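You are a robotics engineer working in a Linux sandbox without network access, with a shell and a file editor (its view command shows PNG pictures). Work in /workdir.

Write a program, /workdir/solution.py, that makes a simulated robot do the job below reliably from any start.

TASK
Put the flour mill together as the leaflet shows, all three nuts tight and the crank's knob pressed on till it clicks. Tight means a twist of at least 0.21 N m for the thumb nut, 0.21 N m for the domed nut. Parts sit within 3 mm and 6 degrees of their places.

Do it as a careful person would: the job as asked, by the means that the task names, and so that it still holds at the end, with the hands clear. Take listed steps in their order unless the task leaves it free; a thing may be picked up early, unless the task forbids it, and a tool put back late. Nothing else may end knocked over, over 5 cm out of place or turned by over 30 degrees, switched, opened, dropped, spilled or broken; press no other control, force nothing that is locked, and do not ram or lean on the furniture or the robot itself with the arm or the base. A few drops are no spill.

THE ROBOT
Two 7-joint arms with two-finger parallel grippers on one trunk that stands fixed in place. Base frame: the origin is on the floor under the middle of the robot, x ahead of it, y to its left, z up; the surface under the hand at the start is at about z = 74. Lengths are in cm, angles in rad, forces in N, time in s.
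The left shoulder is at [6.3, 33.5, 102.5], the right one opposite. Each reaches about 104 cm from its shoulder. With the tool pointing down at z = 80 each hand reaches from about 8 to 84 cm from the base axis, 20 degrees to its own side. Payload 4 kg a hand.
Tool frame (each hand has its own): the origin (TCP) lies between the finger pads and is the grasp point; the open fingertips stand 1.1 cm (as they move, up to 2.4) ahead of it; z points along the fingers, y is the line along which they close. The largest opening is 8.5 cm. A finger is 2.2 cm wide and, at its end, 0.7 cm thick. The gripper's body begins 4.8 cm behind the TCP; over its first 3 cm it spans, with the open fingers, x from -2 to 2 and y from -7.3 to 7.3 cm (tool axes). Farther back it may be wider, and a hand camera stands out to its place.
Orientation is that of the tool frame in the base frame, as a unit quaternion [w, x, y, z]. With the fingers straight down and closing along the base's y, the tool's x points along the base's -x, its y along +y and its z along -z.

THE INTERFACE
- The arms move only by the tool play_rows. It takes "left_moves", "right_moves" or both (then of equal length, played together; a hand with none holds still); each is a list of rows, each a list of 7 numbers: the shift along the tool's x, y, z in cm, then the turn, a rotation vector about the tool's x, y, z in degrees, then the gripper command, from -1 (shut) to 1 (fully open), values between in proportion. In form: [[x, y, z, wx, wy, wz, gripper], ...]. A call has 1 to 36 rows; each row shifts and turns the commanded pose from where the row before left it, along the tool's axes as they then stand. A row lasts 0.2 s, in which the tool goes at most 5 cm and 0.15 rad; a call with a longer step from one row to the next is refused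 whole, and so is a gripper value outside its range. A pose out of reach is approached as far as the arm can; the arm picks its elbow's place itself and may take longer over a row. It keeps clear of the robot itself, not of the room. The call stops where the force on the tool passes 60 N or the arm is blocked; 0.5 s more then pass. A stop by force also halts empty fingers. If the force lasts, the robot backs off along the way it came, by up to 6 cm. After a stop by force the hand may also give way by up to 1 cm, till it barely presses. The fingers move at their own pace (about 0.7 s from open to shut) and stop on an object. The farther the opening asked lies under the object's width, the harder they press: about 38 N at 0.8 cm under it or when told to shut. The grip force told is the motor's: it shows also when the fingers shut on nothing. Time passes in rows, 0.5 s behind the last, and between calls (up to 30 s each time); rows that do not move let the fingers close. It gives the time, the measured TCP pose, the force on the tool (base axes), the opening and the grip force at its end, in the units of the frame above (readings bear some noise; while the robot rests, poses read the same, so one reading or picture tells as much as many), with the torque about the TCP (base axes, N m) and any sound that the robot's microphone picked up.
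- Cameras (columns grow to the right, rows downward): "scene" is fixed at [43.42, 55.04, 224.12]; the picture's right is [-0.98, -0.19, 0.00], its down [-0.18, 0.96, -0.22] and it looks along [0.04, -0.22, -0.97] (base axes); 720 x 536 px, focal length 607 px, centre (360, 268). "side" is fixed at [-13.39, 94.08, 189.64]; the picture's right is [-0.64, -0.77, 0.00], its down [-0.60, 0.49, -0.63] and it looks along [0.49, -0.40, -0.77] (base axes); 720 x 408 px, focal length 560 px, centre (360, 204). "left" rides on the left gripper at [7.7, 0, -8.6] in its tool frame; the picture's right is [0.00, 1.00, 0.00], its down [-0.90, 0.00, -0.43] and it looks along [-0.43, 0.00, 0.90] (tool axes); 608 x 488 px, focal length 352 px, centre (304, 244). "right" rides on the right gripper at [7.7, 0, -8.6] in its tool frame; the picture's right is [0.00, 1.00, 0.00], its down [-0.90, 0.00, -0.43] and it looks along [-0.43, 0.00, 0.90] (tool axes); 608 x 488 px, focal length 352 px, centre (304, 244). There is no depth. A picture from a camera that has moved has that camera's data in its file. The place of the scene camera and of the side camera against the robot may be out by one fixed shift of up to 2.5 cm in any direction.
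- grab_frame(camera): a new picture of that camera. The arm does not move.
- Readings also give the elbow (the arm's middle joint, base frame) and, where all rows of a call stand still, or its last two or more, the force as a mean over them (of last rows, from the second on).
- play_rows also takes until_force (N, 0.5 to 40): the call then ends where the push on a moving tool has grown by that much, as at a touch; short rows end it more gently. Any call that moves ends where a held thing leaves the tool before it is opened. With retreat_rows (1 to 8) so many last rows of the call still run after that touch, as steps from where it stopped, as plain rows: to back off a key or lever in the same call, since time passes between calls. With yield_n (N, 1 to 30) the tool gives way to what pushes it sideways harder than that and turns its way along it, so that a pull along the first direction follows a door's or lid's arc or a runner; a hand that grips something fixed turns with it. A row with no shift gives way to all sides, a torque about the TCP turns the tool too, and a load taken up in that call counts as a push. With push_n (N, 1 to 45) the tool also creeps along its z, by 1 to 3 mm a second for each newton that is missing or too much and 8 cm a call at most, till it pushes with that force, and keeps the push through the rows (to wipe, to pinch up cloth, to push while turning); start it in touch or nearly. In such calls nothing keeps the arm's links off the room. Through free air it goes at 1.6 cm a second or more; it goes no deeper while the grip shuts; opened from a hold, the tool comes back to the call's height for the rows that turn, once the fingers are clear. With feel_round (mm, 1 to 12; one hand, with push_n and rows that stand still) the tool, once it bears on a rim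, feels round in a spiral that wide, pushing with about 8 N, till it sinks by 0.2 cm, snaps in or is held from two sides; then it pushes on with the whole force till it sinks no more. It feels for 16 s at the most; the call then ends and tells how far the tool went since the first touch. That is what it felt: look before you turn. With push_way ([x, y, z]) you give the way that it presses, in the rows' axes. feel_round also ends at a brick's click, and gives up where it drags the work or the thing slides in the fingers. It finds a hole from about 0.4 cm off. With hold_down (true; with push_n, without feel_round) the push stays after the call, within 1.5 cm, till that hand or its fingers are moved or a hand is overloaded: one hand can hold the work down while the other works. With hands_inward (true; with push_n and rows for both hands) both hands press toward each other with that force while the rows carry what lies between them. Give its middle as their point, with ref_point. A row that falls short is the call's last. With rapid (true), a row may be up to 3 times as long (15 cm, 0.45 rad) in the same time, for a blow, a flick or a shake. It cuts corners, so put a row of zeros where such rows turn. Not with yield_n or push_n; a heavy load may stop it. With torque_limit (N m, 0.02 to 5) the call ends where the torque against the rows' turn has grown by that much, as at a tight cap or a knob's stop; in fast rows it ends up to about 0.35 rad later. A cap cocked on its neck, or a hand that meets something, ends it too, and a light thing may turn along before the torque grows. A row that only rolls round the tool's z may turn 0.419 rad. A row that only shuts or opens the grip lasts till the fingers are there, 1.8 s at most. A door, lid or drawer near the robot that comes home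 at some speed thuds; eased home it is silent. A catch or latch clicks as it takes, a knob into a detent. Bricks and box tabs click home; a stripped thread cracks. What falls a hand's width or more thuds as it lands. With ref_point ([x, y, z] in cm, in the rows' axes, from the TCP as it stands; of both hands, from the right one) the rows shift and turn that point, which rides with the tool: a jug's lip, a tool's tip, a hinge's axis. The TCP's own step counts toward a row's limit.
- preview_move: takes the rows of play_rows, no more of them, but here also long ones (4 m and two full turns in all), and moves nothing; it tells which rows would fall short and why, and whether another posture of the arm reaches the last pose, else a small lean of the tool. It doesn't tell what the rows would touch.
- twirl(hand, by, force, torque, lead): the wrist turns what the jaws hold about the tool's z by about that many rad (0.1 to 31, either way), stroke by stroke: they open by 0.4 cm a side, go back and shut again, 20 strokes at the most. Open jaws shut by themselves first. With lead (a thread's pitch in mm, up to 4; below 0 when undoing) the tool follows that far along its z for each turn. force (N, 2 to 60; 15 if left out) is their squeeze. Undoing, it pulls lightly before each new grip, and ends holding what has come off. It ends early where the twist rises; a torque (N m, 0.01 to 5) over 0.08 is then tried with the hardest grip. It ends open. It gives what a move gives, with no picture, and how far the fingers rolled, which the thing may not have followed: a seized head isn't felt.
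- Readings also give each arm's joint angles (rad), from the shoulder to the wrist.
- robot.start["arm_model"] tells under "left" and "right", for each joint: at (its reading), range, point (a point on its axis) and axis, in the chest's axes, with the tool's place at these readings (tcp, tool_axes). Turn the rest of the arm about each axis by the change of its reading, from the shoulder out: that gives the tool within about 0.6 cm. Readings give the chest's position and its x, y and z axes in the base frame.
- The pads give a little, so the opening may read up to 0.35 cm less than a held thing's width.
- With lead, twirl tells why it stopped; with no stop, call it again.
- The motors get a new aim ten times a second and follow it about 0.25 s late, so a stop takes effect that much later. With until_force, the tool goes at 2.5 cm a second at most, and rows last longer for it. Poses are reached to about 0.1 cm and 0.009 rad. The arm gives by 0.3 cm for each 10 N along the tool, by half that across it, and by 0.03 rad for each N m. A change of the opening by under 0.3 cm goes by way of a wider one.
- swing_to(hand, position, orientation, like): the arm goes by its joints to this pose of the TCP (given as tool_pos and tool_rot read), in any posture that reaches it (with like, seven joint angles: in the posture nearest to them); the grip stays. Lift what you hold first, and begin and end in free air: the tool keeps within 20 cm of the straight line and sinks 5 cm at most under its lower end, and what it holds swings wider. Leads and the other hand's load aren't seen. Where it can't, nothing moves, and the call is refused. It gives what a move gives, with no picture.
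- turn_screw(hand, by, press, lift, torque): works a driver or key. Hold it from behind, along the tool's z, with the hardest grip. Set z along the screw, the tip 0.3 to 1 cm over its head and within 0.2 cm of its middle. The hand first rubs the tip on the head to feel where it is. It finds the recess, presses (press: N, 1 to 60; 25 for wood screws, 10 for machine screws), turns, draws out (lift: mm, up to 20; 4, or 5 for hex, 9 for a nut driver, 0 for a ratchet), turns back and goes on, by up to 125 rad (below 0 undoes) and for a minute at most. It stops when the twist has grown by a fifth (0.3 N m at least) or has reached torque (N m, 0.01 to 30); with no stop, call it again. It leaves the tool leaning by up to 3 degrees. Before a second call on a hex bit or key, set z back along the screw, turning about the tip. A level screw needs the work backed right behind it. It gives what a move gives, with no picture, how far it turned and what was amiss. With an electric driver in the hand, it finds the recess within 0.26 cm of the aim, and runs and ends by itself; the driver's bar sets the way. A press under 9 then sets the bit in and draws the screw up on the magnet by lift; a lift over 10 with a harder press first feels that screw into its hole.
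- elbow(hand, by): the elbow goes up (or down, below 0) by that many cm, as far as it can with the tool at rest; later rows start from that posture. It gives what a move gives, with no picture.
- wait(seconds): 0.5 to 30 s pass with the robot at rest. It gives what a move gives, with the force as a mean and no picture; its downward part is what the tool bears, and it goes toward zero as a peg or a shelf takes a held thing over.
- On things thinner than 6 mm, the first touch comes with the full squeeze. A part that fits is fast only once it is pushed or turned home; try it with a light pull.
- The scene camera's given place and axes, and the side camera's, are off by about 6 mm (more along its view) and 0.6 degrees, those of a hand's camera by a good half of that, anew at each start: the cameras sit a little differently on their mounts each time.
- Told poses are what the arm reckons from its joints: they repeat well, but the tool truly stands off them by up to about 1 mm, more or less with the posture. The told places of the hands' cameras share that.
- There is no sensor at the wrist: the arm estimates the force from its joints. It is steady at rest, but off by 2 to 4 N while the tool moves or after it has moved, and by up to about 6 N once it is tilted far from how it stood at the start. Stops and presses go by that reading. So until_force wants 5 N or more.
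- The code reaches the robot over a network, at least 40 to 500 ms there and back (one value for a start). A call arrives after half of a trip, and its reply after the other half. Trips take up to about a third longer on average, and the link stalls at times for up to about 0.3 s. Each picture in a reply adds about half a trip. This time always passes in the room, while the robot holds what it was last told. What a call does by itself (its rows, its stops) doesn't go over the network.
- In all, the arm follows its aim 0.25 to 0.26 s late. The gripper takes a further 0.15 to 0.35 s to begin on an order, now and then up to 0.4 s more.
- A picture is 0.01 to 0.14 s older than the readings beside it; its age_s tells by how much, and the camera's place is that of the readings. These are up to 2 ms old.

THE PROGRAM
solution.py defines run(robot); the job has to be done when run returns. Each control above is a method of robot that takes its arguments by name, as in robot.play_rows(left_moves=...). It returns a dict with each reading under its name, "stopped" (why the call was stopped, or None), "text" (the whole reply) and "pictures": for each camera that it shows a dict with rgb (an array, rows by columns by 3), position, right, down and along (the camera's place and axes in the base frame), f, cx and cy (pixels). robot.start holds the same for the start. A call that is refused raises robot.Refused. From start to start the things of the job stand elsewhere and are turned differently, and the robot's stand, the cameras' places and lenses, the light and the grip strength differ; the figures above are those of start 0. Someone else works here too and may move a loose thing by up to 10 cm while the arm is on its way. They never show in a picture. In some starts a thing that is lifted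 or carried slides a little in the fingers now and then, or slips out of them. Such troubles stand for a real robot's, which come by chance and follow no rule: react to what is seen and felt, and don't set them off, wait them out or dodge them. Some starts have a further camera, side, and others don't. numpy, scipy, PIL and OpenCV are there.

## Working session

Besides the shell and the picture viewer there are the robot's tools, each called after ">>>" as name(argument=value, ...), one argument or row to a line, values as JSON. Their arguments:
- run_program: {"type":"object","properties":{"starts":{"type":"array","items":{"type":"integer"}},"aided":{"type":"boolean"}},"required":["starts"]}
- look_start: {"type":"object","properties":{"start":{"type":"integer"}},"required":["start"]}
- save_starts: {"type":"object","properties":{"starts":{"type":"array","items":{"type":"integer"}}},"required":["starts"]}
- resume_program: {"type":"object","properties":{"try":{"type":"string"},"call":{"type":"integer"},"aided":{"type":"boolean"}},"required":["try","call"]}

Start 0 reads:
time_s: 0.0
left_tool_pos: [45.12, 44.18, 105.46]
left_tool_rot: [0.001, 0.001, 1.0, 0.001]
left_ft_force: [0.0, 0.0, 0.0]
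left_moment: [0.0, 0.0, 0.0]
left_gripper_width: 8.51
left_grip_force: 0.0
left_joint angles: [0.543, 0.377, 1.178, 1.581, -0.351, 1.417, -2.477]
left_elbow: [20.21, 25.49, 141.39]
right_tool_pos: [37.59, 0.17, 102.54]
right_tool_rot: [0.0, 0.0, 1.0, 0.0]
right_ft_force: [0.0, 0.0, 0.0]
right_moment: [0.0, 0.0, 0.0]
right_gripper_width: 8.51
right_grip_force: 0.0
right_joint angles: [0.799, 0.377, -0.01, 1.456, 0.003, 1.311, 2.332]
right_elbow: [17.21, -22.3, 141.6]
chest position: [-0.01, 0.0, 102.48]
chest axes: [[1.0, 0.0, 0.0], [0.0, 1.0, 0.0], [0.0, 0.0, 1.0]]
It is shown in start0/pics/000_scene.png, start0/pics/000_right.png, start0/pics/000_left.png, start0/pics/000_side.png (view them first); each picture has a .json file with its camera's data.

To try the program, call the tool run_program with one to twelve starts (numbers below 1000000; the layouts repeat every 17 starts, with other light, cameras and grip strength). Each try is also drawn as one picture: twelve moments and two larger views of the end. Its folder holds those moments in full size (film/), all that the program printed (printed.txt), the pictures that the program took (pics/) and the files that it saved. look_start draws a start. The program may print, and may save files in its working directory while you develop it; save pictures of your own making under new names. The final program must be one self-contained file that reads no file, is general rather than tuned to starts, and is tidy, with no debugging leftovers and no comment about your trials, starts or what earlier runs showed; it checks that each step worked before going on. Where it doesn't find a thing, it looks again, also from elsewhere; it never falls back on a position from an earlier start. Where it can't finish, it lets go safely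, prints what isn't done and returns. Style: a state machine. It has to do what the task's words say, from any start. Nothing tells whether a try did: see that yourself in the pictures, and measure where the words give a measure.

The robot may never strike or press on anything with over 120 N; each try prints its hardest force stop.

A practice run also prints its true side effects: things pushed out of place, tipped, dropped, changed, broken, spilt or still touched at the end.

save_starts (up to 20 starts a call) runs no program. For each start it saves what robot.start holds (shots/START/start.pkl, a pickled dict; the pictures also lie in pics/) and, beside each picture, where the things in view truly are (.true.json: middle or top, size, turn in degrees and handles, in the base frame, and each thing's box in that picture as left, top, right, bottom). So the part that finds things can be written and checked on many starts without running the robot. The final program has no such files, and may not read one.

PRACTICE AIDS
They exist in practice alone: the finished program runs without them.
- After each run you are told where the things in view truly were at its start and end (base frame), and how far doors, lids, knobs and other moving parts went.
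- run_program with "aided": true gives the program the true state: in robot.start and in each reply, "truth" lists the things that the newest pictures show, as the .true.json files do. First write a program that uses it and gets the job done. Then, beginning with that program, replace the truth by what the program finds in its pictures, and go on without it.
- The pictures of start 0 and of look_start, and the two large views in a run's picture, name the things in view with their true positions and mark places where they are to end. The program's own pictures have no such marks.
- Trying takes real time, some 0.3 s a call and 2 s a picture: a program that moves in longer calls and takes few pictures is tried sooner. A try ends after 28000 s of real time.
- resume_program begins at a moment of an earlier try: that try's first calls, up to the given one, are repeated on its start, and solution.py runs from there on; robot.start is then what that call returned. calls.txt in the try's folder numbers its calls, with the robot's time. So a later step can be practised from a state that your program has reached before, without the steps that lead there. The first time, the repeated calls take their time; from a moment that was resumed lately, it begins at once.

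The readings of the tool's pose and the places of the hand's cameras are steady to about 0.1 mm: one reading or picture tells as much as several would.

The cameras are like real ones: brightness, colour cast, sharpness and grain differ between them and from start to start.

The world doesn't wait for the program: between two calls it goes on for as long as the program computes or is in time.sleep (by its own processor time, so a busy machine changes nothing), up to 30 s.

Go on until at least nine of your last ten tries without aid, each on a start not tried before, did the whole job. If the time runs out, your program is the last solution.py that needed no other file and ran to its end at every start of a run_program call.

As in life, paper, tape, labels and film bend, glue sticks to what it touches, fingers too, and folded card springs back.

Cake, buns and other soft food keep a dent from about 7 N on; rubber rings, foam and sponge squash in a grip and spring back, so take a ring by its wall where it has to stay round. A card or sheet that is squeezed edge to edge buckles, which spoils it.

```bash
cd /workdir; ls -laR . | head -50; cat start0/pics/*.json; nproc; free -g; python3 -c "import cv2, scipy, numpy; print(cv2.__version__, scipy.__version__, numpy.__version__)"
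```

```text
.:
total 16
drwxr-xr-x  4 agent agent 4096 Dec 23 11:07 .
drwxr-xr-x 22 root  root  4096 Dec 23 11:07 ..
drwxr-xr-x  2 agent agent 4096 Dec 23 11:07 pics
drwxr-xr-x  3 agent agent 4096 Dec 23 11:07 start0

./pics:
total 8
drwxr-xr-x 2 agent agent 4096 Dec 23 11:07 .
drwxr-xr-x 4 agent agent 4096 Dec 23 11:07 ..

./start0:
total 12
drwxr-xr-x 3 agent agent 4096 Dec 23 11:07 .
drwxr-xr-x 4 agent agent 4096 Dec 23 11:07 ..
drwxr-xr-x 2 agent agent 4096 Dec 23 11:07 pics

./start0/pics:
total 1752
drwxr-xr-x 2 agent agent   4096 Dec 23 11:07 .
drwxr-xr-x 3 agent agent   4096 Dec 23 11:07 ..
-rw-r--r-- 1 agent agent    190 Jan  1  1970 000_left.json
-rw-r--r-- 1 agent agent 358404 Jan  1  1970 000_left.png
-rw-r--r-- 1 agent agent    193 Jan  1  1970 000_right.json
-rw-r--r-- 1 agent agent 396879 Jan  1  1970 000_right.png
-rw-r--r-- 1 agent agent    197 Jan  1  1970 000_scene.json
-rw-r--r-- 1 agent agent 538587 Jan  1  1970 000_scene.png
-rw-r--r-- 1 agent agent    198 Jan  1  1970 000_side.json
-rw-r--r-- 1 agent agent 469528 Jan  1  1970 000_side.png
{"position": [37.46, 44.2, 114.12], "right": [0.0013, 1.0, 0.0016], "down": [0.9019, -0.0019, 0.432], "along": [0.432, 0.0009, -0.9019], "f": 352.2, "cx": 304.0, "cy": 244.0, "age_s": 0.048}{"position": [29.98, 0.23, 111.1], "right": [0.0006, 1.0, -0.0001], "down": [0.9031, -0.0004, 0.4295], "along": [0.4295, -0.0004, -0.9031], "f": 352.2, "cx": 304.0, "cy": 244.0, "age_s": 0.021}{"position": [43.42, 55.04, 224.12], "right": [-0.9826, -0.1858, 0.0], "down": [-0.1811, 0.9578, -0.2231], "along": [0.0414, -0.2192, -0.9748], "f": 607.0, "cx": 360.0, "cy": 268.0, "age_s": 0.076}{"position": [-13.39, 94.08, 189.64], "right": [-0.6369, -0.7709, 0.0], "down": [-0.5974, 0.4935, -0.6321], "along": [0.4873, -0.4026, -0.7749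], "f": 560.5, "cx": 360.0, "cy": 204.0, "age_s": 0.085}2
               total        used        free      shared  buff/cache   available
Mem:               3           0           3           0           0           3
Swap:              0           0           0
4.12.0 1.16.1 2.3.5
```

View /workdir/start0/pics/000_scene.png

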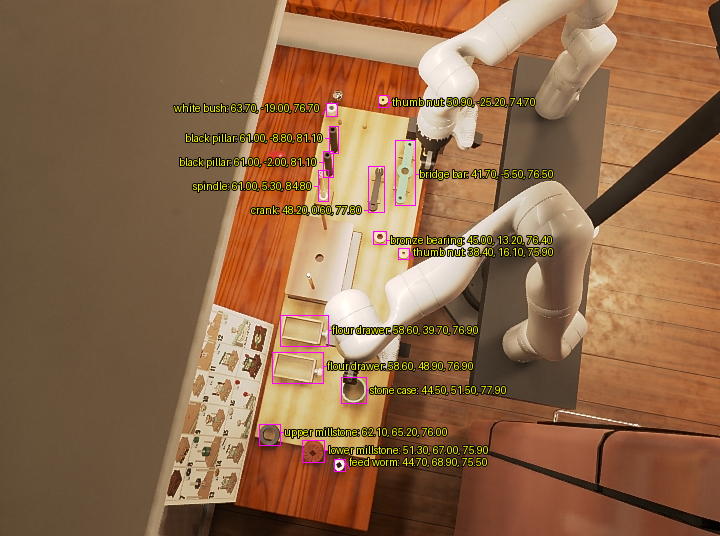

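View /workdir/start0/pics/000_right.png

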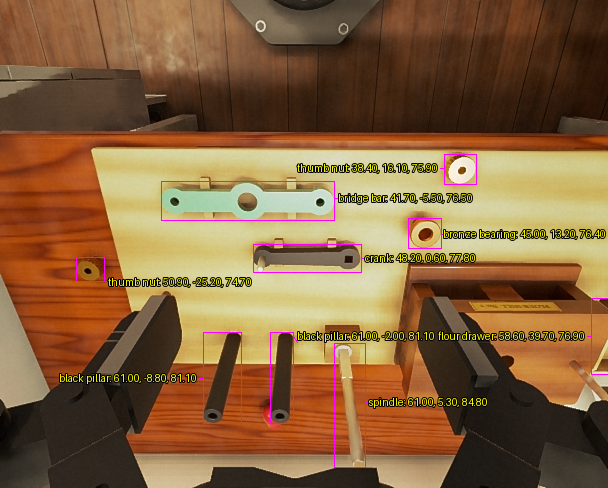

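View /workdir/start0/pics/000_left.png

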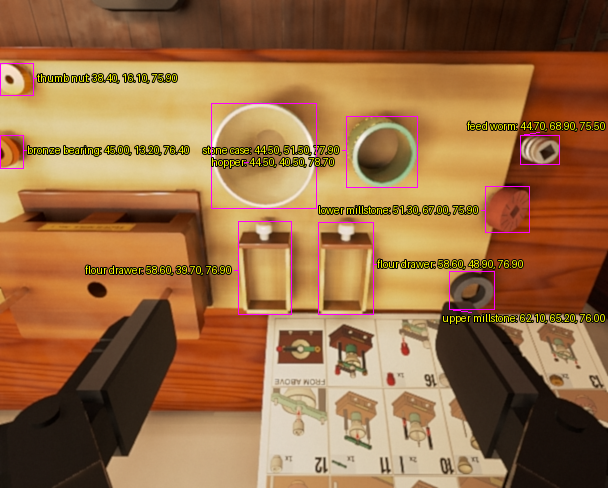

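View /workdir/start0/pics/000_side.png

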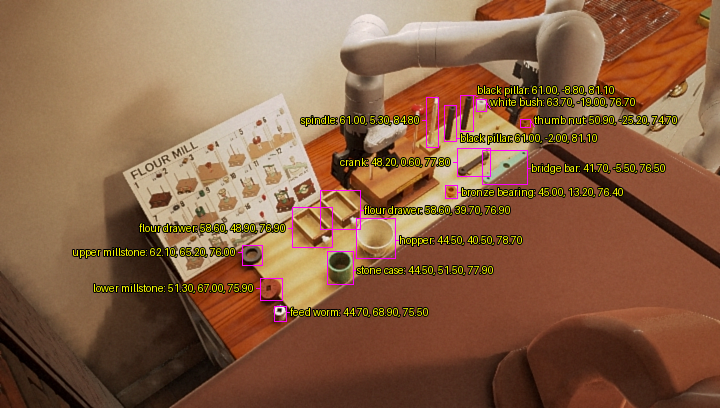

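>>> save_starts(
  starts=[0,1,2,3,4,5,6,7,8,9,10,11,12,13,14,15,16],
)

```text
shots/0: start.pkl, pics/000_scene.true.json, pics/000_right.true.json, pics/000_left.true.json, pics/000_side.true.json
shots/1: start.pkl, pics/000_scene.true.json, pics/000_right.true.json, pics/000_left.true.json, pics/000_side.true.json
shots/2: start.pkl, pics/000_scene.true.json, pics/000_right.true.json, pics/000_left.true.json, pics/000_side.true.json
shots/3: start.pkl, pics/000_scene.true.json, pics/000_right.true.json, pics/000_left.true.json, pics/000_side.true.json
shots/4: start.pkl, pics/000_scene.true.json, pics/000_right.true.json, pics/000_left.true.json, pics/000_side.true.json
shots/5: start.pkl, pics/000_scene.true.json, pics/000_right.true.json, pics/000_left.true.json, pics/000_side.true.json
shots/6: start.pkl, pics/000_scene.true.json, pics/000_right.true.json, pics/000_left.true.json, pics/000_side.true.json
shots/7: start.pkl, pics/000_scene.true.json, pics/000_right.true.json, pics/000_left.true.json, pics/000_side.true.json
shots/8: start.pkl, pics/000_scene.true.json, pics/000_right.true.json, pics/000_left.true.json, pics/000_side.true.json
shots/9: start.pkl, pics/000_scene.true.json, pics/000_right.true.json, pics/000_left.true.json, pics/000_side.true.json
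shots/10: start.pkl, pics/000_scene.true.json, pics/000_right.true.json, pics/000_left.true.json, pics/000_side.true.json
shots/11: start.pkl, pics/000_scene.true.json, pics/000_right.true.json, pics/000_left.true.json, pics/000_side.true.json
shots/12: start.pkl, pics/000_scene.true.json, pics/000_right.true.json, pics/000_left.true.json, pics/000_side.true.json
shots/13: start.pkl, pics/000_scene.true.json, pics/000_right.true.json, pics/000_left.true.json, pics/000_side.true.json
shots/14: start.pkl, pics/000_scene.true.json, pics/000_right.true.json, pics/000_left.true.json, pics/000_side.true.json
shots/15: start.pkl, pics/000_scene.true.json, pics/000_right.true.json, pics/000_left.true.json, pics/000_side.true.json
shots/16: start.pkl, pics/000_scene.true.json, pics/000_right.true.json, pics/000_left.true.json, pics/000_side.true.json
```

```bash
cd /workdir; ls shots/0 shots/0/pics; cat shots/0/pics/000_scene.true.json; echo; python3 -c "
import pickle
d=pickle.load(open('shots/0/start.pkl','rb'))
for k,v in d.items():
    if k=='pictures':
        for c,p in v.items(): print(c,{a:(b if a!='rgb' else b.shape) for a,b in p.items()})
    else: print(k,v)
"
```

```text
shots/0:
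pics
start.pkl

shots/0/pics:
000_left.json
000_left.png
000_left.true.json
000_right.json
000_right.png
000_right.true.json
000_scene.json
000_scene.png
000_scene.true.json
000_side.json
000_side.png
000_side.true.json
{"time_s": 0.0, "things": [{"name": "flour drawer", "centre": [58.6, 39.7, 76.9], "size": [5.6, 11.7, 3.5], "yaw": -90.0, "tilt": 0, "foot_top_z": [75.2, 78.7], "box": [280, 315, 328, 346]}, {"name": "flour drawer", "centre": [58.6, 48.9, 76.9], "size": [5.6, 11.7, 3.5], "yaw": -90.0, "tilt": 0, "foot_top_z": [75.2, 78.7], "box": [272, 352, 323, 383]}, {"name": "bronze bearing", "centre": [45.0, 13.2, 76.4], "size": [3.2, 3.0, 2.4], "yaw": 59.0, "tilt": 0, "foot_top_z": [75.2, 77.6], "box": [373, 231, 386, 244]}, {"name": "spindle", "centre": [61.0, 5.3, 84.8], "size": [2.2, 2.2, 19.2], "yaw": -90.0, "tilt": 0, "foot_top_z": [75.2, 94.4], "box": [318, 170, 328, 201]}, {"name": "lower millstone", "centre": [51.3, 67.0, 75.9], "size": [4.6, 4.6, 1.8], "yaw": 48.0, "tilt": 29, "foot_top_z": [73.6, 78.3], "box": [302, 440, 324, 462]}, {"name": "feed worm", "centre": [44.7, 68.9, 75.5], "size": [2.4, 2.4, 3.0], "yaw": 130.0, "tilt": 0, "foot_top_z": [74.0, 77.0], "box": [334, 459, 345, 471]}, {"name": "upper millstone", "centre": [62.1, 65.2, 76.0], "size": [4.8, 4.8, 1.6], "yaw": 32.0, "tilt": 0, "foot_top_z": [75.2, 76.8], "box": [259, 424, 280, 445]}, {"name": "stone case", "centre": [44.5, 51.5, 77.9], "size": [5.9, 5.8, 5.5], "yaw": -90.0, "tilt": 0, "foot_top_z": [75.2, 80.7], "box": [341, 377, 366, 403]}, {"name": "hopper", "centre": [44.5, 40.5, 78.7], "size": [9.1, 9.1, 7.0], "yaw": -90.0, "tilt": 0, "foot_top_z": [75.2, 82.2]}, {"name": "black pillar", "centre": [61.0, -2.0, 81.1], "size": [2.0, 2.0, 11.8], "yaw": -90.0, "tilt": 0, "foot_top_z": [75.2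, 87.0], "box": [323, 151, 333, 177]}, {"name": "black pillar", "centre": [61.0, -8.8, 81.1], "size": [2.0, 2.0, 11.8], "yaw": -90.0, "tilt": 0, "foot_top_z": [75.2, 87.0], "box": [329, 126, 338, 153]}, {"name": "bridge bar", "centre": [41.7, -5.5, 76.5], "size": [17.6, 3.7, 1.0], "yaw": -90.0, "tilt": 0, "foot_top_z": [76.0, 77.0], "box": [395, 140, 415, 205]}, {"name": "white bush", "centre": [63.7, -19.0, 76.7], "size": [2.8, 2.7, 3.1], "yaw": -157.0, "tilt": 0, "foot_top_z": [75.2, 78.3], "box": [326, 103, 337, 116]}, {"name": "crank", "centre": [48.2, 0.6, 77.8], "size": [11.7, 2.4, 3.6], "yaw": -90.0, "tilt": 0, "foot_top_z": [76.0, 79.6], "box": [368, 166, 384, 212]}, {"name": "thumb nut", "centre": [50.9, -25.2, 74.7], "size": [2.8, 2.8, 1.4], "yaw": 114.0, "tilt": 0, "foot_top_z": [74.0, 75.4], "box": [378, 95, 388, 107]}, {"name": "thumb nut", "centre": [38.4, 16.1, 75.9], "size": [2.8, 2.8, 1.4], "yaw": 0.0, "tilt": 0, "foot_top_z": [75.2, 76.6], "box": [398, 248, 409, 259]}]}
stopped None
text time_s: 0.0
left_tool_pos: [45.12, 44.18, 105.46]
left_tool_rot: [0.001, 0.001, 1.0, 0.001]
left_ft_force: [0.0, 0.0, 0.0]
left_moment: [0.0, 0.0, 0.0]
left_gripper_width: 8.51
left_grip_force: 0.0
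left_joint angles: [0.543, 0.377, 1.178, 1.581, -0.351, 1.417, -2.477]
left_elbow: [20.21, 25.49, 141.39]
right_tool_pos: [37.59, 0.17, 102.54]
right_tool_rot: [0.0, 0.0, 1.0, 0.0]
right_ft_force: [0.0, 0.0, 0.0]
right_moment: [0.0, 0.0, 0.0]
right_gripper_width: 8.51
right_grip_force: 0.0
right_joint angles: [0.799, 0.377, -0.01, 1.456, 0.003, 1.311, 2.332]
right_elbow: [17.21, -22.3, 141.6]
chest position: [-0.01, 0.0, 102.48]
chest axes: [[1.0, 0.0, 0.0], [0.0, 1.0, 0.0], [0.0, 0.0, 1.0]]
time_s 0.0
left_tool_pos [45.12, 44.18, 105.46]
left_tool_rot [0.001, 0.001, 1.0, 0.001]
left_ft_force [0.0, 0.0, 0.0]
left_moment [0.0, 0.0, 0.0]
left_gripper_width 8.51
left_grip_force 0.0
left_joint angles [0.543, 0.377, 1.178, 1.581, -0.351, 1.417, -2.477]
left_elbow [20.21, 25.49, 141.39]
right_tool_pos [37.59, 0.17, 102.54]
right_tool_rot [0.0, 0.0, 1.0, 0.0]
right_ft_force [0.0, 0.0, 0.0]
right_moment [0.0, 0.0, 0.0]
right_gripper_width 8.51
right_grip_force 0.0
right_joint angles [0.799, 0.377, -0.01, 1.456, 0.003, 1.311, 2.332]
right_elbow [17.21, -22.3, 141.6]
chest position [-0.01, 0.0, 102.48]
chest axes [[1.0, 0.0, 0.0], [0.0, 1.0, 0.0], [0.0, 0.0, 1.0]]
scene {'position': array([ 43.42,  55.04, 224.12]), 'right': array([-0.9826, -0.1858,  0.    ]), 'down': array([-0.1811,  0.9578, -0.2231]), 'along': array([ 0.0414, -0.2192, -0.9748]), 'f': 607.0, 'cx': 360.0, 'cy': 268.0, 'age_s': 0.076, 'rgb': (536, 720, 3)}
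right {'position': array([ 29.98,   0.23, 111.1 ]), 'right': array([ 6.e-04,  1.e+00, -1.e-04]), 'down': array([ 9.031e-01, -4.000e-04,  4.295e-01]), 'along': array([ 4.295e-01, -4.000e-04, -9.031e-01]), 'f': 352.2, 'cx': 304.0, 'cy': 244.0, 'age_s': 0.021, 'rgb': (488, 608, 3)}
left {'position': array([ 37.46,  44.2 , 114.12]), 'right': array([0.0013, 1.    , 0.0016]), 'down': array([ 0.9019, -0.0019,  0.432 ]), 'along': array([ 4.320e-01,  9.000e-04, -9.019e-01]), 'f': 352.2, 'cx': 304.0, 'cy': 244.0, 'age_s': 0.048, 'rgb': (488, 608, 3)}
side {'position': array([-13.39,  94.08, 189.64]), 'right': array([-0.6369, -0.7709,  0.    ]), 'down': array([-0.5974,  0.4935, -0.6321]), 'along': array([ 0.4873, -0.4026, -0.7749]), 'f': 560.5, 'cx': 360.0, 'cy': 204.0, 'age_s': 0.085, 'rgb': (408, 720, 3)}
arm_model {'left': {'at': [0.54332, 0.37734, 1.17845, 1.58162, -0.35151, 1.41668, -2.47662], 'range': [[-3.05433, 3.05433], [-2.19911, 2.19911], [-3.05433, 3.05433], [0.03491, 2.53073], [-3.05433, 3.05433], [-2.04204, 2.04204], [-3.05433, 3.05433]], 'point': [[6.0, 33.0, -12.84], [6.28, 33.46, 0.0], [13.24, 30.0, 19.56], [20.22, 25.5, 38.9], [36.79, 37.7, 35.53], [45.05, 44.14, 33.94], [45.09, 44.16, 17.19]], 'axis': [[0.0, 0.0, -1.0], [0.517, 0.856, 0.0], [0.3154, -0.1905, 0.9296], [-0.5376, 0.7714, 0.3405], [0.7785, 0.6092, -0.151], [-0.6162, 0.7876, 0.0], [0.002, 0.0016, -1.0]], 'slides': [False, False, False, False, False, False, False], 'tcp': [45.12, 44.18, 2.99], 'tool_axes': [[-1.0, 0.001, -0.002], [0.0009, 1.0, 0.0016], [0.002, 0.0016, -1.0]]}, 'right': {'at': [0.79971, 0.37629, -0.00995, 1.45578, 0.00314, 1.30987, 2.33193], 'range': [[-3.05433, 3.05433], [-2.19911, 2.19911], [-3.05433, 3.05433], [0.03491, 2.53073], [-3.05433, 3.05433], [-2.04204, 2.04204], [-3.05433, 3.05433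]], 'point': [[6.0, -33.0, -12.84], [6.39, -33.37, 0.0], [12.23, -28.27, 19.57], [17.16, -22.29, 39.13], [30.58, -7.26, 33.75], [37.63, 0.16, 31.02], [37.6, 0.17, 14.27]], 'axis': [[0.0, 0.0, 1.0], [-0.7172, 0.6969, 0.0], [-0.2561, -0.2636, -0.93], [-0.7236, 0.6902, 0.0036], [-0.6661, -0.6997, 0.2583], [-0.7241, 0.6896, 0.0005], [0.0007, -0.0001, 1.0]], 'slides': [False, False, False, False, False, False, False], 'tcp': [37.59, 0.17, 0.07], 'tool_axes': [[-1.0, -0.0001, 0.0007], [-0.0001, 1.0, 0.0001], [-0.0007, 0.0001, -1.0]]}}
```

```bash
cd /workdir; mkdir -p tools v; cat > tools/truth_all.py <<'E'
import json,glob,pickle
for s in range(17):
    T={}
    for f in glob.glob(f'shots/{s}/pics/*.true.json'):
        j=json.load(open(f))
        for t in j['things']:
            k=(t['name'],tuple(t.get('centre',t.get('top',[]))))
            T[k]=t
    d=pickle.load(open(f'shots/{s}/start.pkl','rb'))
    print('==',s,d['left_tool_pos'],d['right_tool_pos'],d['chest position'],list(d['pictures']))
    for k in sorted(T):
        t=T[k]; print('  ',{a:b for a,b in t.items() if a!='box'}.values())
E
python3 tools/truth_all.py | sed 's/dict_values//' | head -130
```

```text
== 0 [45.12, 44.18, 105.46] [37.59, 0.17, 102.54] [-0.01, 0.0, 102.48] ['scene', 'right', 'left', 'side']
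   (['black pillar', [61.0, -8.8, 81.1], [2.0, 2.0, 11.8], -90.0, 0, [75.2, 87.0]])
   (['black pillar', [61.0, -2.0, 81.1], [2.0, 2.0, 11.8], -90.0, 0, [75.2, 87.0]])
   (['bridge bar', [41.7, -5.5, 76.5], [17.6, 3.7, 1.0], -90.0, 0, [76.0, 77.0]])
   (['bronze bearing', [45.0, 13.2, 76.4], [3.2, 3.0, 2.4], 59.0, 0, [75.2, 77.6]])
   (['crank', [48.2, 0.6, 77.8], [11.7, 2.4, 3.6], -90.0, 0, [76.0, 79.6]])
   (['feed worm', [44.7, 68.9, 75.5], [2.4, 2.4, 3.0], 130.0, 0, [74.0, 77.0]])
   (['flour drawer', [58.6, 39.7, 76.9], [5.6, 11.7, 3.5], -90.0, 0, [75.2, 78.7]])
   (['flour drawer', [58.6, 48.9, 76.9], [5.6, 11.7, 3.5], -90.0, 0, [75.2, 78.7]])
   (['hopper', [44.5, 40.5, 78.7], [9.1, 9.1, 7.0], -90.0, 0, [75.2, 82.2]])
   (['lower millstone', [51.3, 67.0, 75.9], [4.6, 4.6, 1.8], 48.0, 29, [73.6, 78.3]])
   (['spindle', [61.0, 5.3, 84.8], [2.2, 2.2, 19.2], -90.0, 0, [75.2, 94.4]])
   (['stone case', [44.5, 51.5, 77.9], [5.9, 5.8, 5.5], -90.0, 0, [75.2, 80.7]])
   (['thumb nut', [38.4, 16.1, 75.9], [2.8, 2.8, 1.4], 0.0, 0, [75.2, 76.6]])
   (['thumb nut', [50.9, -25.2, 74.7], [2.8, 2.8, 1.4], 114.0, 0, [74.0, 75.4]])
   (['upper millstone', [62.1, 65.2, 76.0], [4.8, 4.8, 1.6], 32.0, 0, [75.2, 76.8]])
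   (['white bush', [63.7, -19.0, 76.7], [2.8, 2.7, 3.1], -157.0, 0, [75.2, 78.3]])
== 1 [29.5, 45.62, 107.61] [37.44, 3.5, 104.05] [0.02, -0.01, 102.49] ['scene', 'right', 'left', 'side']
   (['black pillar', [56.0, 1.2, 81.1], [2.0, 2.0, 11.8], -90.0, 0, [75.2, 87.0]])
   (['black pillar', [56.0, 8.0, 81.1], [2.0, 2.0, 11.8], -90.0, 0, [75.2, 87.0]])
   (['bridge bar', [36.7, 4.5, 76.5], [17.6, 3.7, 1.0], -90.0, 0, [76.0, 77.0]])
   (['bronze bearing', [55.7, -15.7, 75.2], [3.2, 3.0, 2.4], 177.0, 0, [74.0, 76.4]])
   (['crank', [62.4, 36.8, 75.8], [11.7, 2.4, 3.6], 89.0, 0, [74.0, 77.6]])
   (['feed worm', [47.0, 77.9, 75.5], [2.4, 2.4, 3.0], 125.0, 0, [74.0, 77.0]])
   (['flour drawer', [53.6, 49.7, 76.9], [5.6, 11.7, 3.5], -90.0, 0, [75.2, 78.7]])
   (['flour drawer', [53.6, 58.9, 76.9], [5.6, 11.7, 3.5], -90.0, 0, [75.2, 78.7]])
   (['hopper', [39.5, 50.5, 78.7], [9.1, 9.1, 7.0], -90.0, 0, [75.2, 82.2]])
   (['lower millstone', [54.4, 77.6, 75.7], [4.6, 4.6, 1.8], 62.0, 22, [73.7, 77.7]])
   (['spindle', [56.0, 15.3, 84.8], [2.2, 2.2, 19.2], -90.0, 0, [75.2, 94.4]])
   (['stone case', [37.5, 74.1, 77.9], [5.9, 5.8, 5.5], -14.0, 0, [75.2, 80.7]])
   (['thumb nut', [46.0, 18.9, 75.9], [2.8, 2.8, 1.4], -161.0, 0, [75.2, 76.6]])
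   (['thumb nut', [60.2, -2.5, 75.9], [2.8, 2.8, 1.4], 75.0, 0, [75.2, 76.6]])
   (['upper millstone', [47.5, 69.0, 76.0], [4.8, 4.8, 1.6], -90.0, 0, [75.2, 76.8]])
   (['white bush', [51.4, -10.2, 76.7], [2.8, 2.7, 3.1], -52.0, 0, [75.2, 78.3]])
== 2 [47.38, 53.27, 104.55] [37.6, 0.63, 109.13] [-0.0, -0.0, 102.48] ['scene', 'right', 'left', 'side']
   (['black pillar', [51.0, 1.2, 81.1], [2.0, 2.0, 11.8], -90.0, 0, [75.2, 87.0]])
   (['black pillar', [51.0, 8.0, 81.1], [2.0, 2.0, 11.8], -90.0, 0, [75.2, 87.0]])
   (['bridge bar', [31.7, 4.5, 76.5], [17.6, 3.7, 1.0], -90.0, 0, [76.0, 77.0]])
   (['bronze bearing', [33.1, -8.8, 76.4], [3.2, 3.0, 2.4], -64.0, 0, [75.2, 77.6]])
   (['crank', [28.6, 24.3, 77.0], [11.7, 2.4, 3.6], -95.0, 0, [75.2, 78.8]])
   (['feed worm', [29.7, 43.2, 76.7], [2.4, 2.4, 3.0], 156.0, 0, [75.2, 78.2]])
   (['flour drawer', [48.6, 49.7, 76.9], [5.6, 11.7, 3.5], -90.0, 0, [75.2, 78.7]])
   (['flour drawer', [48.6, 58.9, 76.9], [5.6, 11.7, 3.5], -90.0, 0, [75.2, 78.7]])
   (['hopper', [34.5, 50.5, 78.7], [9.1, 9.1, 7.0], -90.0, 0, [75.2, 82.2]])
   (['lower millstone', [50.7, 78.2, 75.6], [4.6, 4.6, 1.8], 146.0, 18, [73.7, 77.4]])
   (['spindle', [51.0, 15.3, 84.8], [2.2, 2.2, 19.2], -90.0, 0, [75.2, 94.4]])
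   (['stone case', [37.9, 75.9, 77.9], [5.9, 5.8, 5.5], 153.0, 0, [75.2, 80.7]])
   (['thumb nut', [38.0, 11.4, 75.9], [2.8, 2.8, 1.4], -147.0, 0, [75.2, 76.6]])
   (['thumb nut', [57.5, 18.9, 74.7], [2.8, 2.8, 1.4], 170.0, 0, [74.0, 75.4]])
   (['upper millstone', [28.9, 74.5, 76.0], [4.8, 4.8, 1.6], 108.0, 0, [75.2, 76.8]])
   (['white bush', [60.8, -7.0, 75.3], [2.8, 2.7, 3.1], 95.0, 90, [73.6, 77.1]])
== 3 [38.14, 50.77, 113.08] [37.5, 3.05, 100.06] [-0.0, -0.01, 102.49] ['scene', 'right', 'left', 'side']
   (['black pillar', [56.0, -3.8, 81.1], [2.0, 2.0, 11.8], -90.0, 0, [75.2, 87.0]])
   (['black pillar', [56.0, 3.0, 81.1], [2.0, 2.0, 11.8], -90.0, 0, [75.2, 87.0]])
   (['bridge bar', [36.7, -0.5, 76.5], [17.6, 3.7, 1.0], -90.0, 0, [76.0, 77.0]])
   (['bronze bearing', [61.7, -9.8, 75.2], [3.2, 3.0, 2.4], 98.0, 0, [74.0, 76.4]])
   (['crank', [63.0, 9.6, 76.4], [11.7, 2.4, 3.6], -75.0, 16, [73.9, 78.9]])
   (['feed worm', [33.7, 33.2, 76.7], [2.4, 2.4, 3.0], -147.0, 0, [75.2, 78.2]])
   (['flour drawer', [53.6, 44.7, 76.9], [5.6, 11.7, 3.5], -90.0, 0, [75.2, 78.7]])
   (['flour drawer', [53.6, 53.9, 76.9], [5.6, 11.7, 3.5], -90.0, 0, [75.2, 78.7]])
   (['hopper', [39.5, 45.5, 78.7], [9.1, 9.1, 7.0], -90.0, 0, [75.2, 82.2]])
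   (['lower millstone', [55.6, 68.3, 76.1], [4.6, 4.6, 1.8], -113.0, 0, [75.2, 77.0]])
   (['spindle', [56.0, 10.3, 84.8], [2.2, 2.2, 19.2], -90.0, 0, [75.2, 94.4]])
   (['stone case', [39.5, 56.5, 77.9], [5.9, 5.8, 5.5], -90.0, 0, [75.2, 80.7]])
   (['thumb nut', [32.4, 25.0, 75.9], [2.8, 2.8, 1.4], 125.0, 0, [75.2, 76.6]])
   (['thumb nut', [42.9, -12.5, 75.9], [2.8, 2.8, 1.4], -114.0, 0, [75.2, 76.6]])
   (['upper millstone', [45.0, 74.1, 74.8], [4.8, 4.8, 1.6], 159.0, 0, [74.0, 75.6]])
   (['white bush', [51.4, 7.8, 76.7], [2.8, 2.7, 3.1], 2.0, 0, [75.2, 78.3]])
== 4 [41.99, 45.57, 109.7] [37.52, 2.57, 106.86] [-0.02, 0.01, 102.46] ['scene', 'right', 'left', 'side']
   (['black pillar', [61.0, -8.8, 81.1], [2.0, 2.0, 11.8], -90.0, 0, [75.2, 87.0]])
   (['black pillar', [61.0, -2.0, 81.1], [2.0, 2.0, 11.8], -90.0, 0, [75.2, 87.0]])
   (['bridge bar', [41.7, -5.5, 76.5], [17.6, 3.7, 1.0], -90.0, 0, [76.0, 77.0]])
   (['bronze bearing', [55.2, -26.0, 75.2], [3.2, 3.0, 2.4], 36.0, 0, [74.0, 76.4]])
   (['crank', [69.6, -5.1, 76.4], [11.7, 2.4, 3.6], -133.0, 9, [73.9, 78.9]])
   (['feed worm', [37.2, 63.0, 76.7], [2.4, 2.4, 3.0], -23.0, 0, [75.2, 78.2]])
   (['flour drawer', [58.6, 39.7, 76.9], [5.6, 11.7, 3.5], -90.0, 0, [75.2, 78.7]])
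   (['flour drawer', [58.6, 48.9, 76.9], [5.6, 11.7, 3.5], -90.0, 0, [75.2, 78.7]])
   (['hopper', [44.5, 40.5, 78.7], [9.1, 9.1, 7.0], -90.0, 0, [75.2, 82.2]])
   (['lower millstone', [61.0, 68.9, 74.9], [4.6, 4.6, 1.8], -142.0, 0, [74.0, 75.8]])
   (['spindle', [61.0, 5.3, 84.8], [2.2, 2.2, 19.2], -90.0, 0, [75.2, 94.4]])
   (['stone case', [44.5, 51.5, 77.9], [5.9, 5.8, 5.5], -90.0, 0, [75.2, 80.7]])
   (['thumb nut', [38.5, 11.1, 75.9], [2.8, 2.8, 1.4], 110.0, 0, [75.2, 76.6]])
   (['thumb nut', [65.5, -19.0, 75.9], [2.8, 2.8, 1.4], -32.0, 0, [75.2, 76.6]])
   (['upper millstone', [49.6, 67.2, 75.7], [4.8, 4.8, 1.6], 79.0, 26, [73.8, 77.7]])
   (['white bush', [49.5, -11.7, 76.7], [2.8, 2.7, 3.1], -109.0, 0, [75.2, 78.3]])
== 5 [45.5, 40.98, 109.54] [37.42, 3.77, 110.18] [-0.0, -0.0, 102.49] ['scene', 'right', 'left', 'side']
   (['black pillar', [66.0, -8.8, 81.1], [2.0, 2.0, 11.8], -90.0, 0, [75.2, 87.0]])
   (['black pillar', [66.0, -2.0, 81.1], [2.0, 2.0, 11.8], -90.0, 0, [75.2, 87.0]])
   (['bridge bar', [46.7, -5.5, 76.5], [17.6, 3.7, 1.0], -90.0, 0, [76.0, 77.0]])
   (['bronze bearing', [75.3, -16.8, 75.2], [3.2, 3.0, 2.4], 52.0, 0, [74.0, 76.4]])
   (['crank', [53.2, 0.6, 77.8], [11.7, 2.4, 3.6], -90.0, 0, [76.0, 79.6]])
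   (['feed worm', [66.0, 69.0, 75.5], [2.4, 2.4, 3.0], -145.0, 0, [74.0, 77.0]])
   (['flour drawer', [63.6, 39.7, 76.9], [5.6, 11.7, 3.5], -90.0, 0, [75.2, 78.7]])
   (['flour drawer', [63.6, 48.9, 76.9], [5.6, 11.7, 3.5], -90.0, 0, [75.2, 78.7]])
   (['hopper', [49.5, 40.5, 78.7], [9.1, 9.1, 7.0], -90.0, 0, [75.2, 82.2]])
   (['lower millstone', [49.7, 68.0, 75.6], [4.6, 4.6, 1.8], 15.0, 19, [73.8, 77.4]])
   (['spindle', [66.0, 5.3, 84.8], [2.2, 2.2, 19.2], -90.0, 0, [75.2, 94.4]])
   (['stone case', [49.5, 51.5, 77.9], [5.9, 5.8, 5.5], -90.0, 0, [75.2, 80.7]])
   (['thumb nut', [43.1, 21.4, 75.9], [2.8, 2.8, 1.4], 167.0, 0, [75.2, 76.6]])
   (['thumb nut', [75.8, 17.3, 74.7], [2.8, 2.8, 1.4], 110.0, 0, [74.0, 75.4]])
   (['upper millstone', [57.8, 63.8, 76.0], [4.8, 4.8, 1.6], 36.0, 0, [75.2, 76.8]])
   (['white bush', [59.3, -13.0, 76.7], [2.8, 2.7, 3.1], -113.0, 0, [75.2, 78.3]])
== 6 [39.99, 43.46, 113.0] [37.67, 0.6, 107.93] [-0.02, -0.0, 102.48] ['scene', 'right', 'left', 'side']
   (['black pillar', [61.0, -8.8, 81.1], [2.0, 2.0, 11.8], -90.0, 0, [75.2, 87.0]])
   (['black pillar', [61.0, -2.0, 81.1], [2.0, 2.0, 11.8], -90.0, 0, [75.2, 87.0]])
   (['bridge bar', [41.7, -5.5, 76.5], [17.6, 3.7, 1.0], -90.0, 0, [76.0, 77.0]])
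   (['bronze bearing', [43.3, -18.5, 76.4], [3.2, 3.0, 2.4], -5.0, 0, [75.2, 77.6]])
   (['crank', [48.2, 0.6, 77.8], [11.7, 2.4, 3.6], -90.0, 0, [76.0, 79.6]])
   (['feed worm', [37.1, 58.1, 76.7], [2.4, 2.4, 3.0], -104.0, 0, [75.2, 78.2]])
   (['flour drawer', [58.6, 39.7, 76.9], [5.6, 11.7, 3.5], -90.0, 0, [75.2, 78.7]])
   (['flour drawer', [58.6, 48.9, 76.9], [5.6, 11.7, 3.5], -90.0, 0, [75.2, 78.7]])
   (['hopper', [44.5, 40.5, 78.7], [9.1, 9.1, 7.0], -90.0, 0, [75.2, 82.2]])
   (['lower millstone', [51.9, 67.4, 75.8], [4.6, 4.6, 1.8], 27.0, 24, [73.7, 77.9]])
   (['spindle', [61.0, 5.3, 84.8], [2.2, 2.2, 19.2], -90.0, 0, [75.2, 94.4]])
   (['stone case', [44.5, 51.5, 77.9], [5.9, 5.8, 5.5], -90.0, 0, [75.2, 80.7]])
   (['thumb nut', [67.4, 25.9, 74.7], [2.8, 2.8, 1.4], 0.0, 0, [74.0, 75.4]])
   (['thumb nut', [70.0, 16.2, 74.7], [2.8, 2.8, 1.4], -9.0, 0, [74.0, 75.4]])
   (['upper millstone', [52.5, 59.0, 76.0], [4.8, 4.8, 1.6], -90.0, 0, [75.2, 76.8]])
   (['white bush', [43.4, 6.6, 76.7], [2.8, 2.7, 3.1], -10.0, 0, [75.2, 78.3]])
== 7 [47.11, 48.16, 108.67] [37.63, 0.63, 111.23] [-0.01, -0.0, 102.47] ['scene', 'right', 'left', 'side']
   (['black pillar', [61.0, -8.8, 81.1], [2.0, 2.0, 11.8], -90.0, 0, [75.2, 87.0]])
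   (['black pillar', [61.0, -2.0, 81.1], [2.0, 2.0, 11.8], -90.0, 0, [75.2, 87.0]])
   (['bridge bar', [41.7, -5.5, 76.5], [17.6, 3.7, 1.0], -90.0, 0, [76.0, 77.0]])
   (['bronze bearing', [52.3, -8.8, 76.4], [3.2, 3.0, 2.4], 135.0, 0, [75.2, 77.6]])
   (['crank', [70.5, 3.1, 75.8], [11.7, 2.4, 3.6], -43.0, 0, [74.0, 77.6]])
   (['feed worm', [38.6, 54.2, 76.7], [2.4, 2.4, 3.0], -58.0, 0, [75.2, 78.2]])
   (['flour drawer', [58.6, 39.7, 76.9], [5.6, 11.7, 3.5], -90.0, 0, [75.2, 78.7]])
   (['flour drawer', [58.6, 48.9, 76.9], [5.6, 11.7, 3.5], -90.0, 0, [75.2, 78.7]])
   (['hopper', [44.5, 40.5, 78.7], [9.1, 9.1, 7.0], -90.0, 0, [75.2, 82.2]])
   (['lower millstone', [57.4, 68.7, 75.5], [4.6, 4.6, 1.8], -148.0, 16, [73.8, 77.3]])Exception ignored on flushing sys.stdout:
BrokenPipeError: [Errno 32] Broken pipe
```

```bash
cd /workdir; python3 -c "
from PIL import Image
for g in range(3):
    W=Image.new('RGB',(720*3,536*2))
    for i in range(6):
        s=g*6+i
        if s>16: break
        W.paste(Image.open(f'shots/{s}/pics/000_scene.png'),(720*(i%3),536*(i//3)))
    W.save(f'v/scene{g}.png')
"
```

```text
(no output)
```

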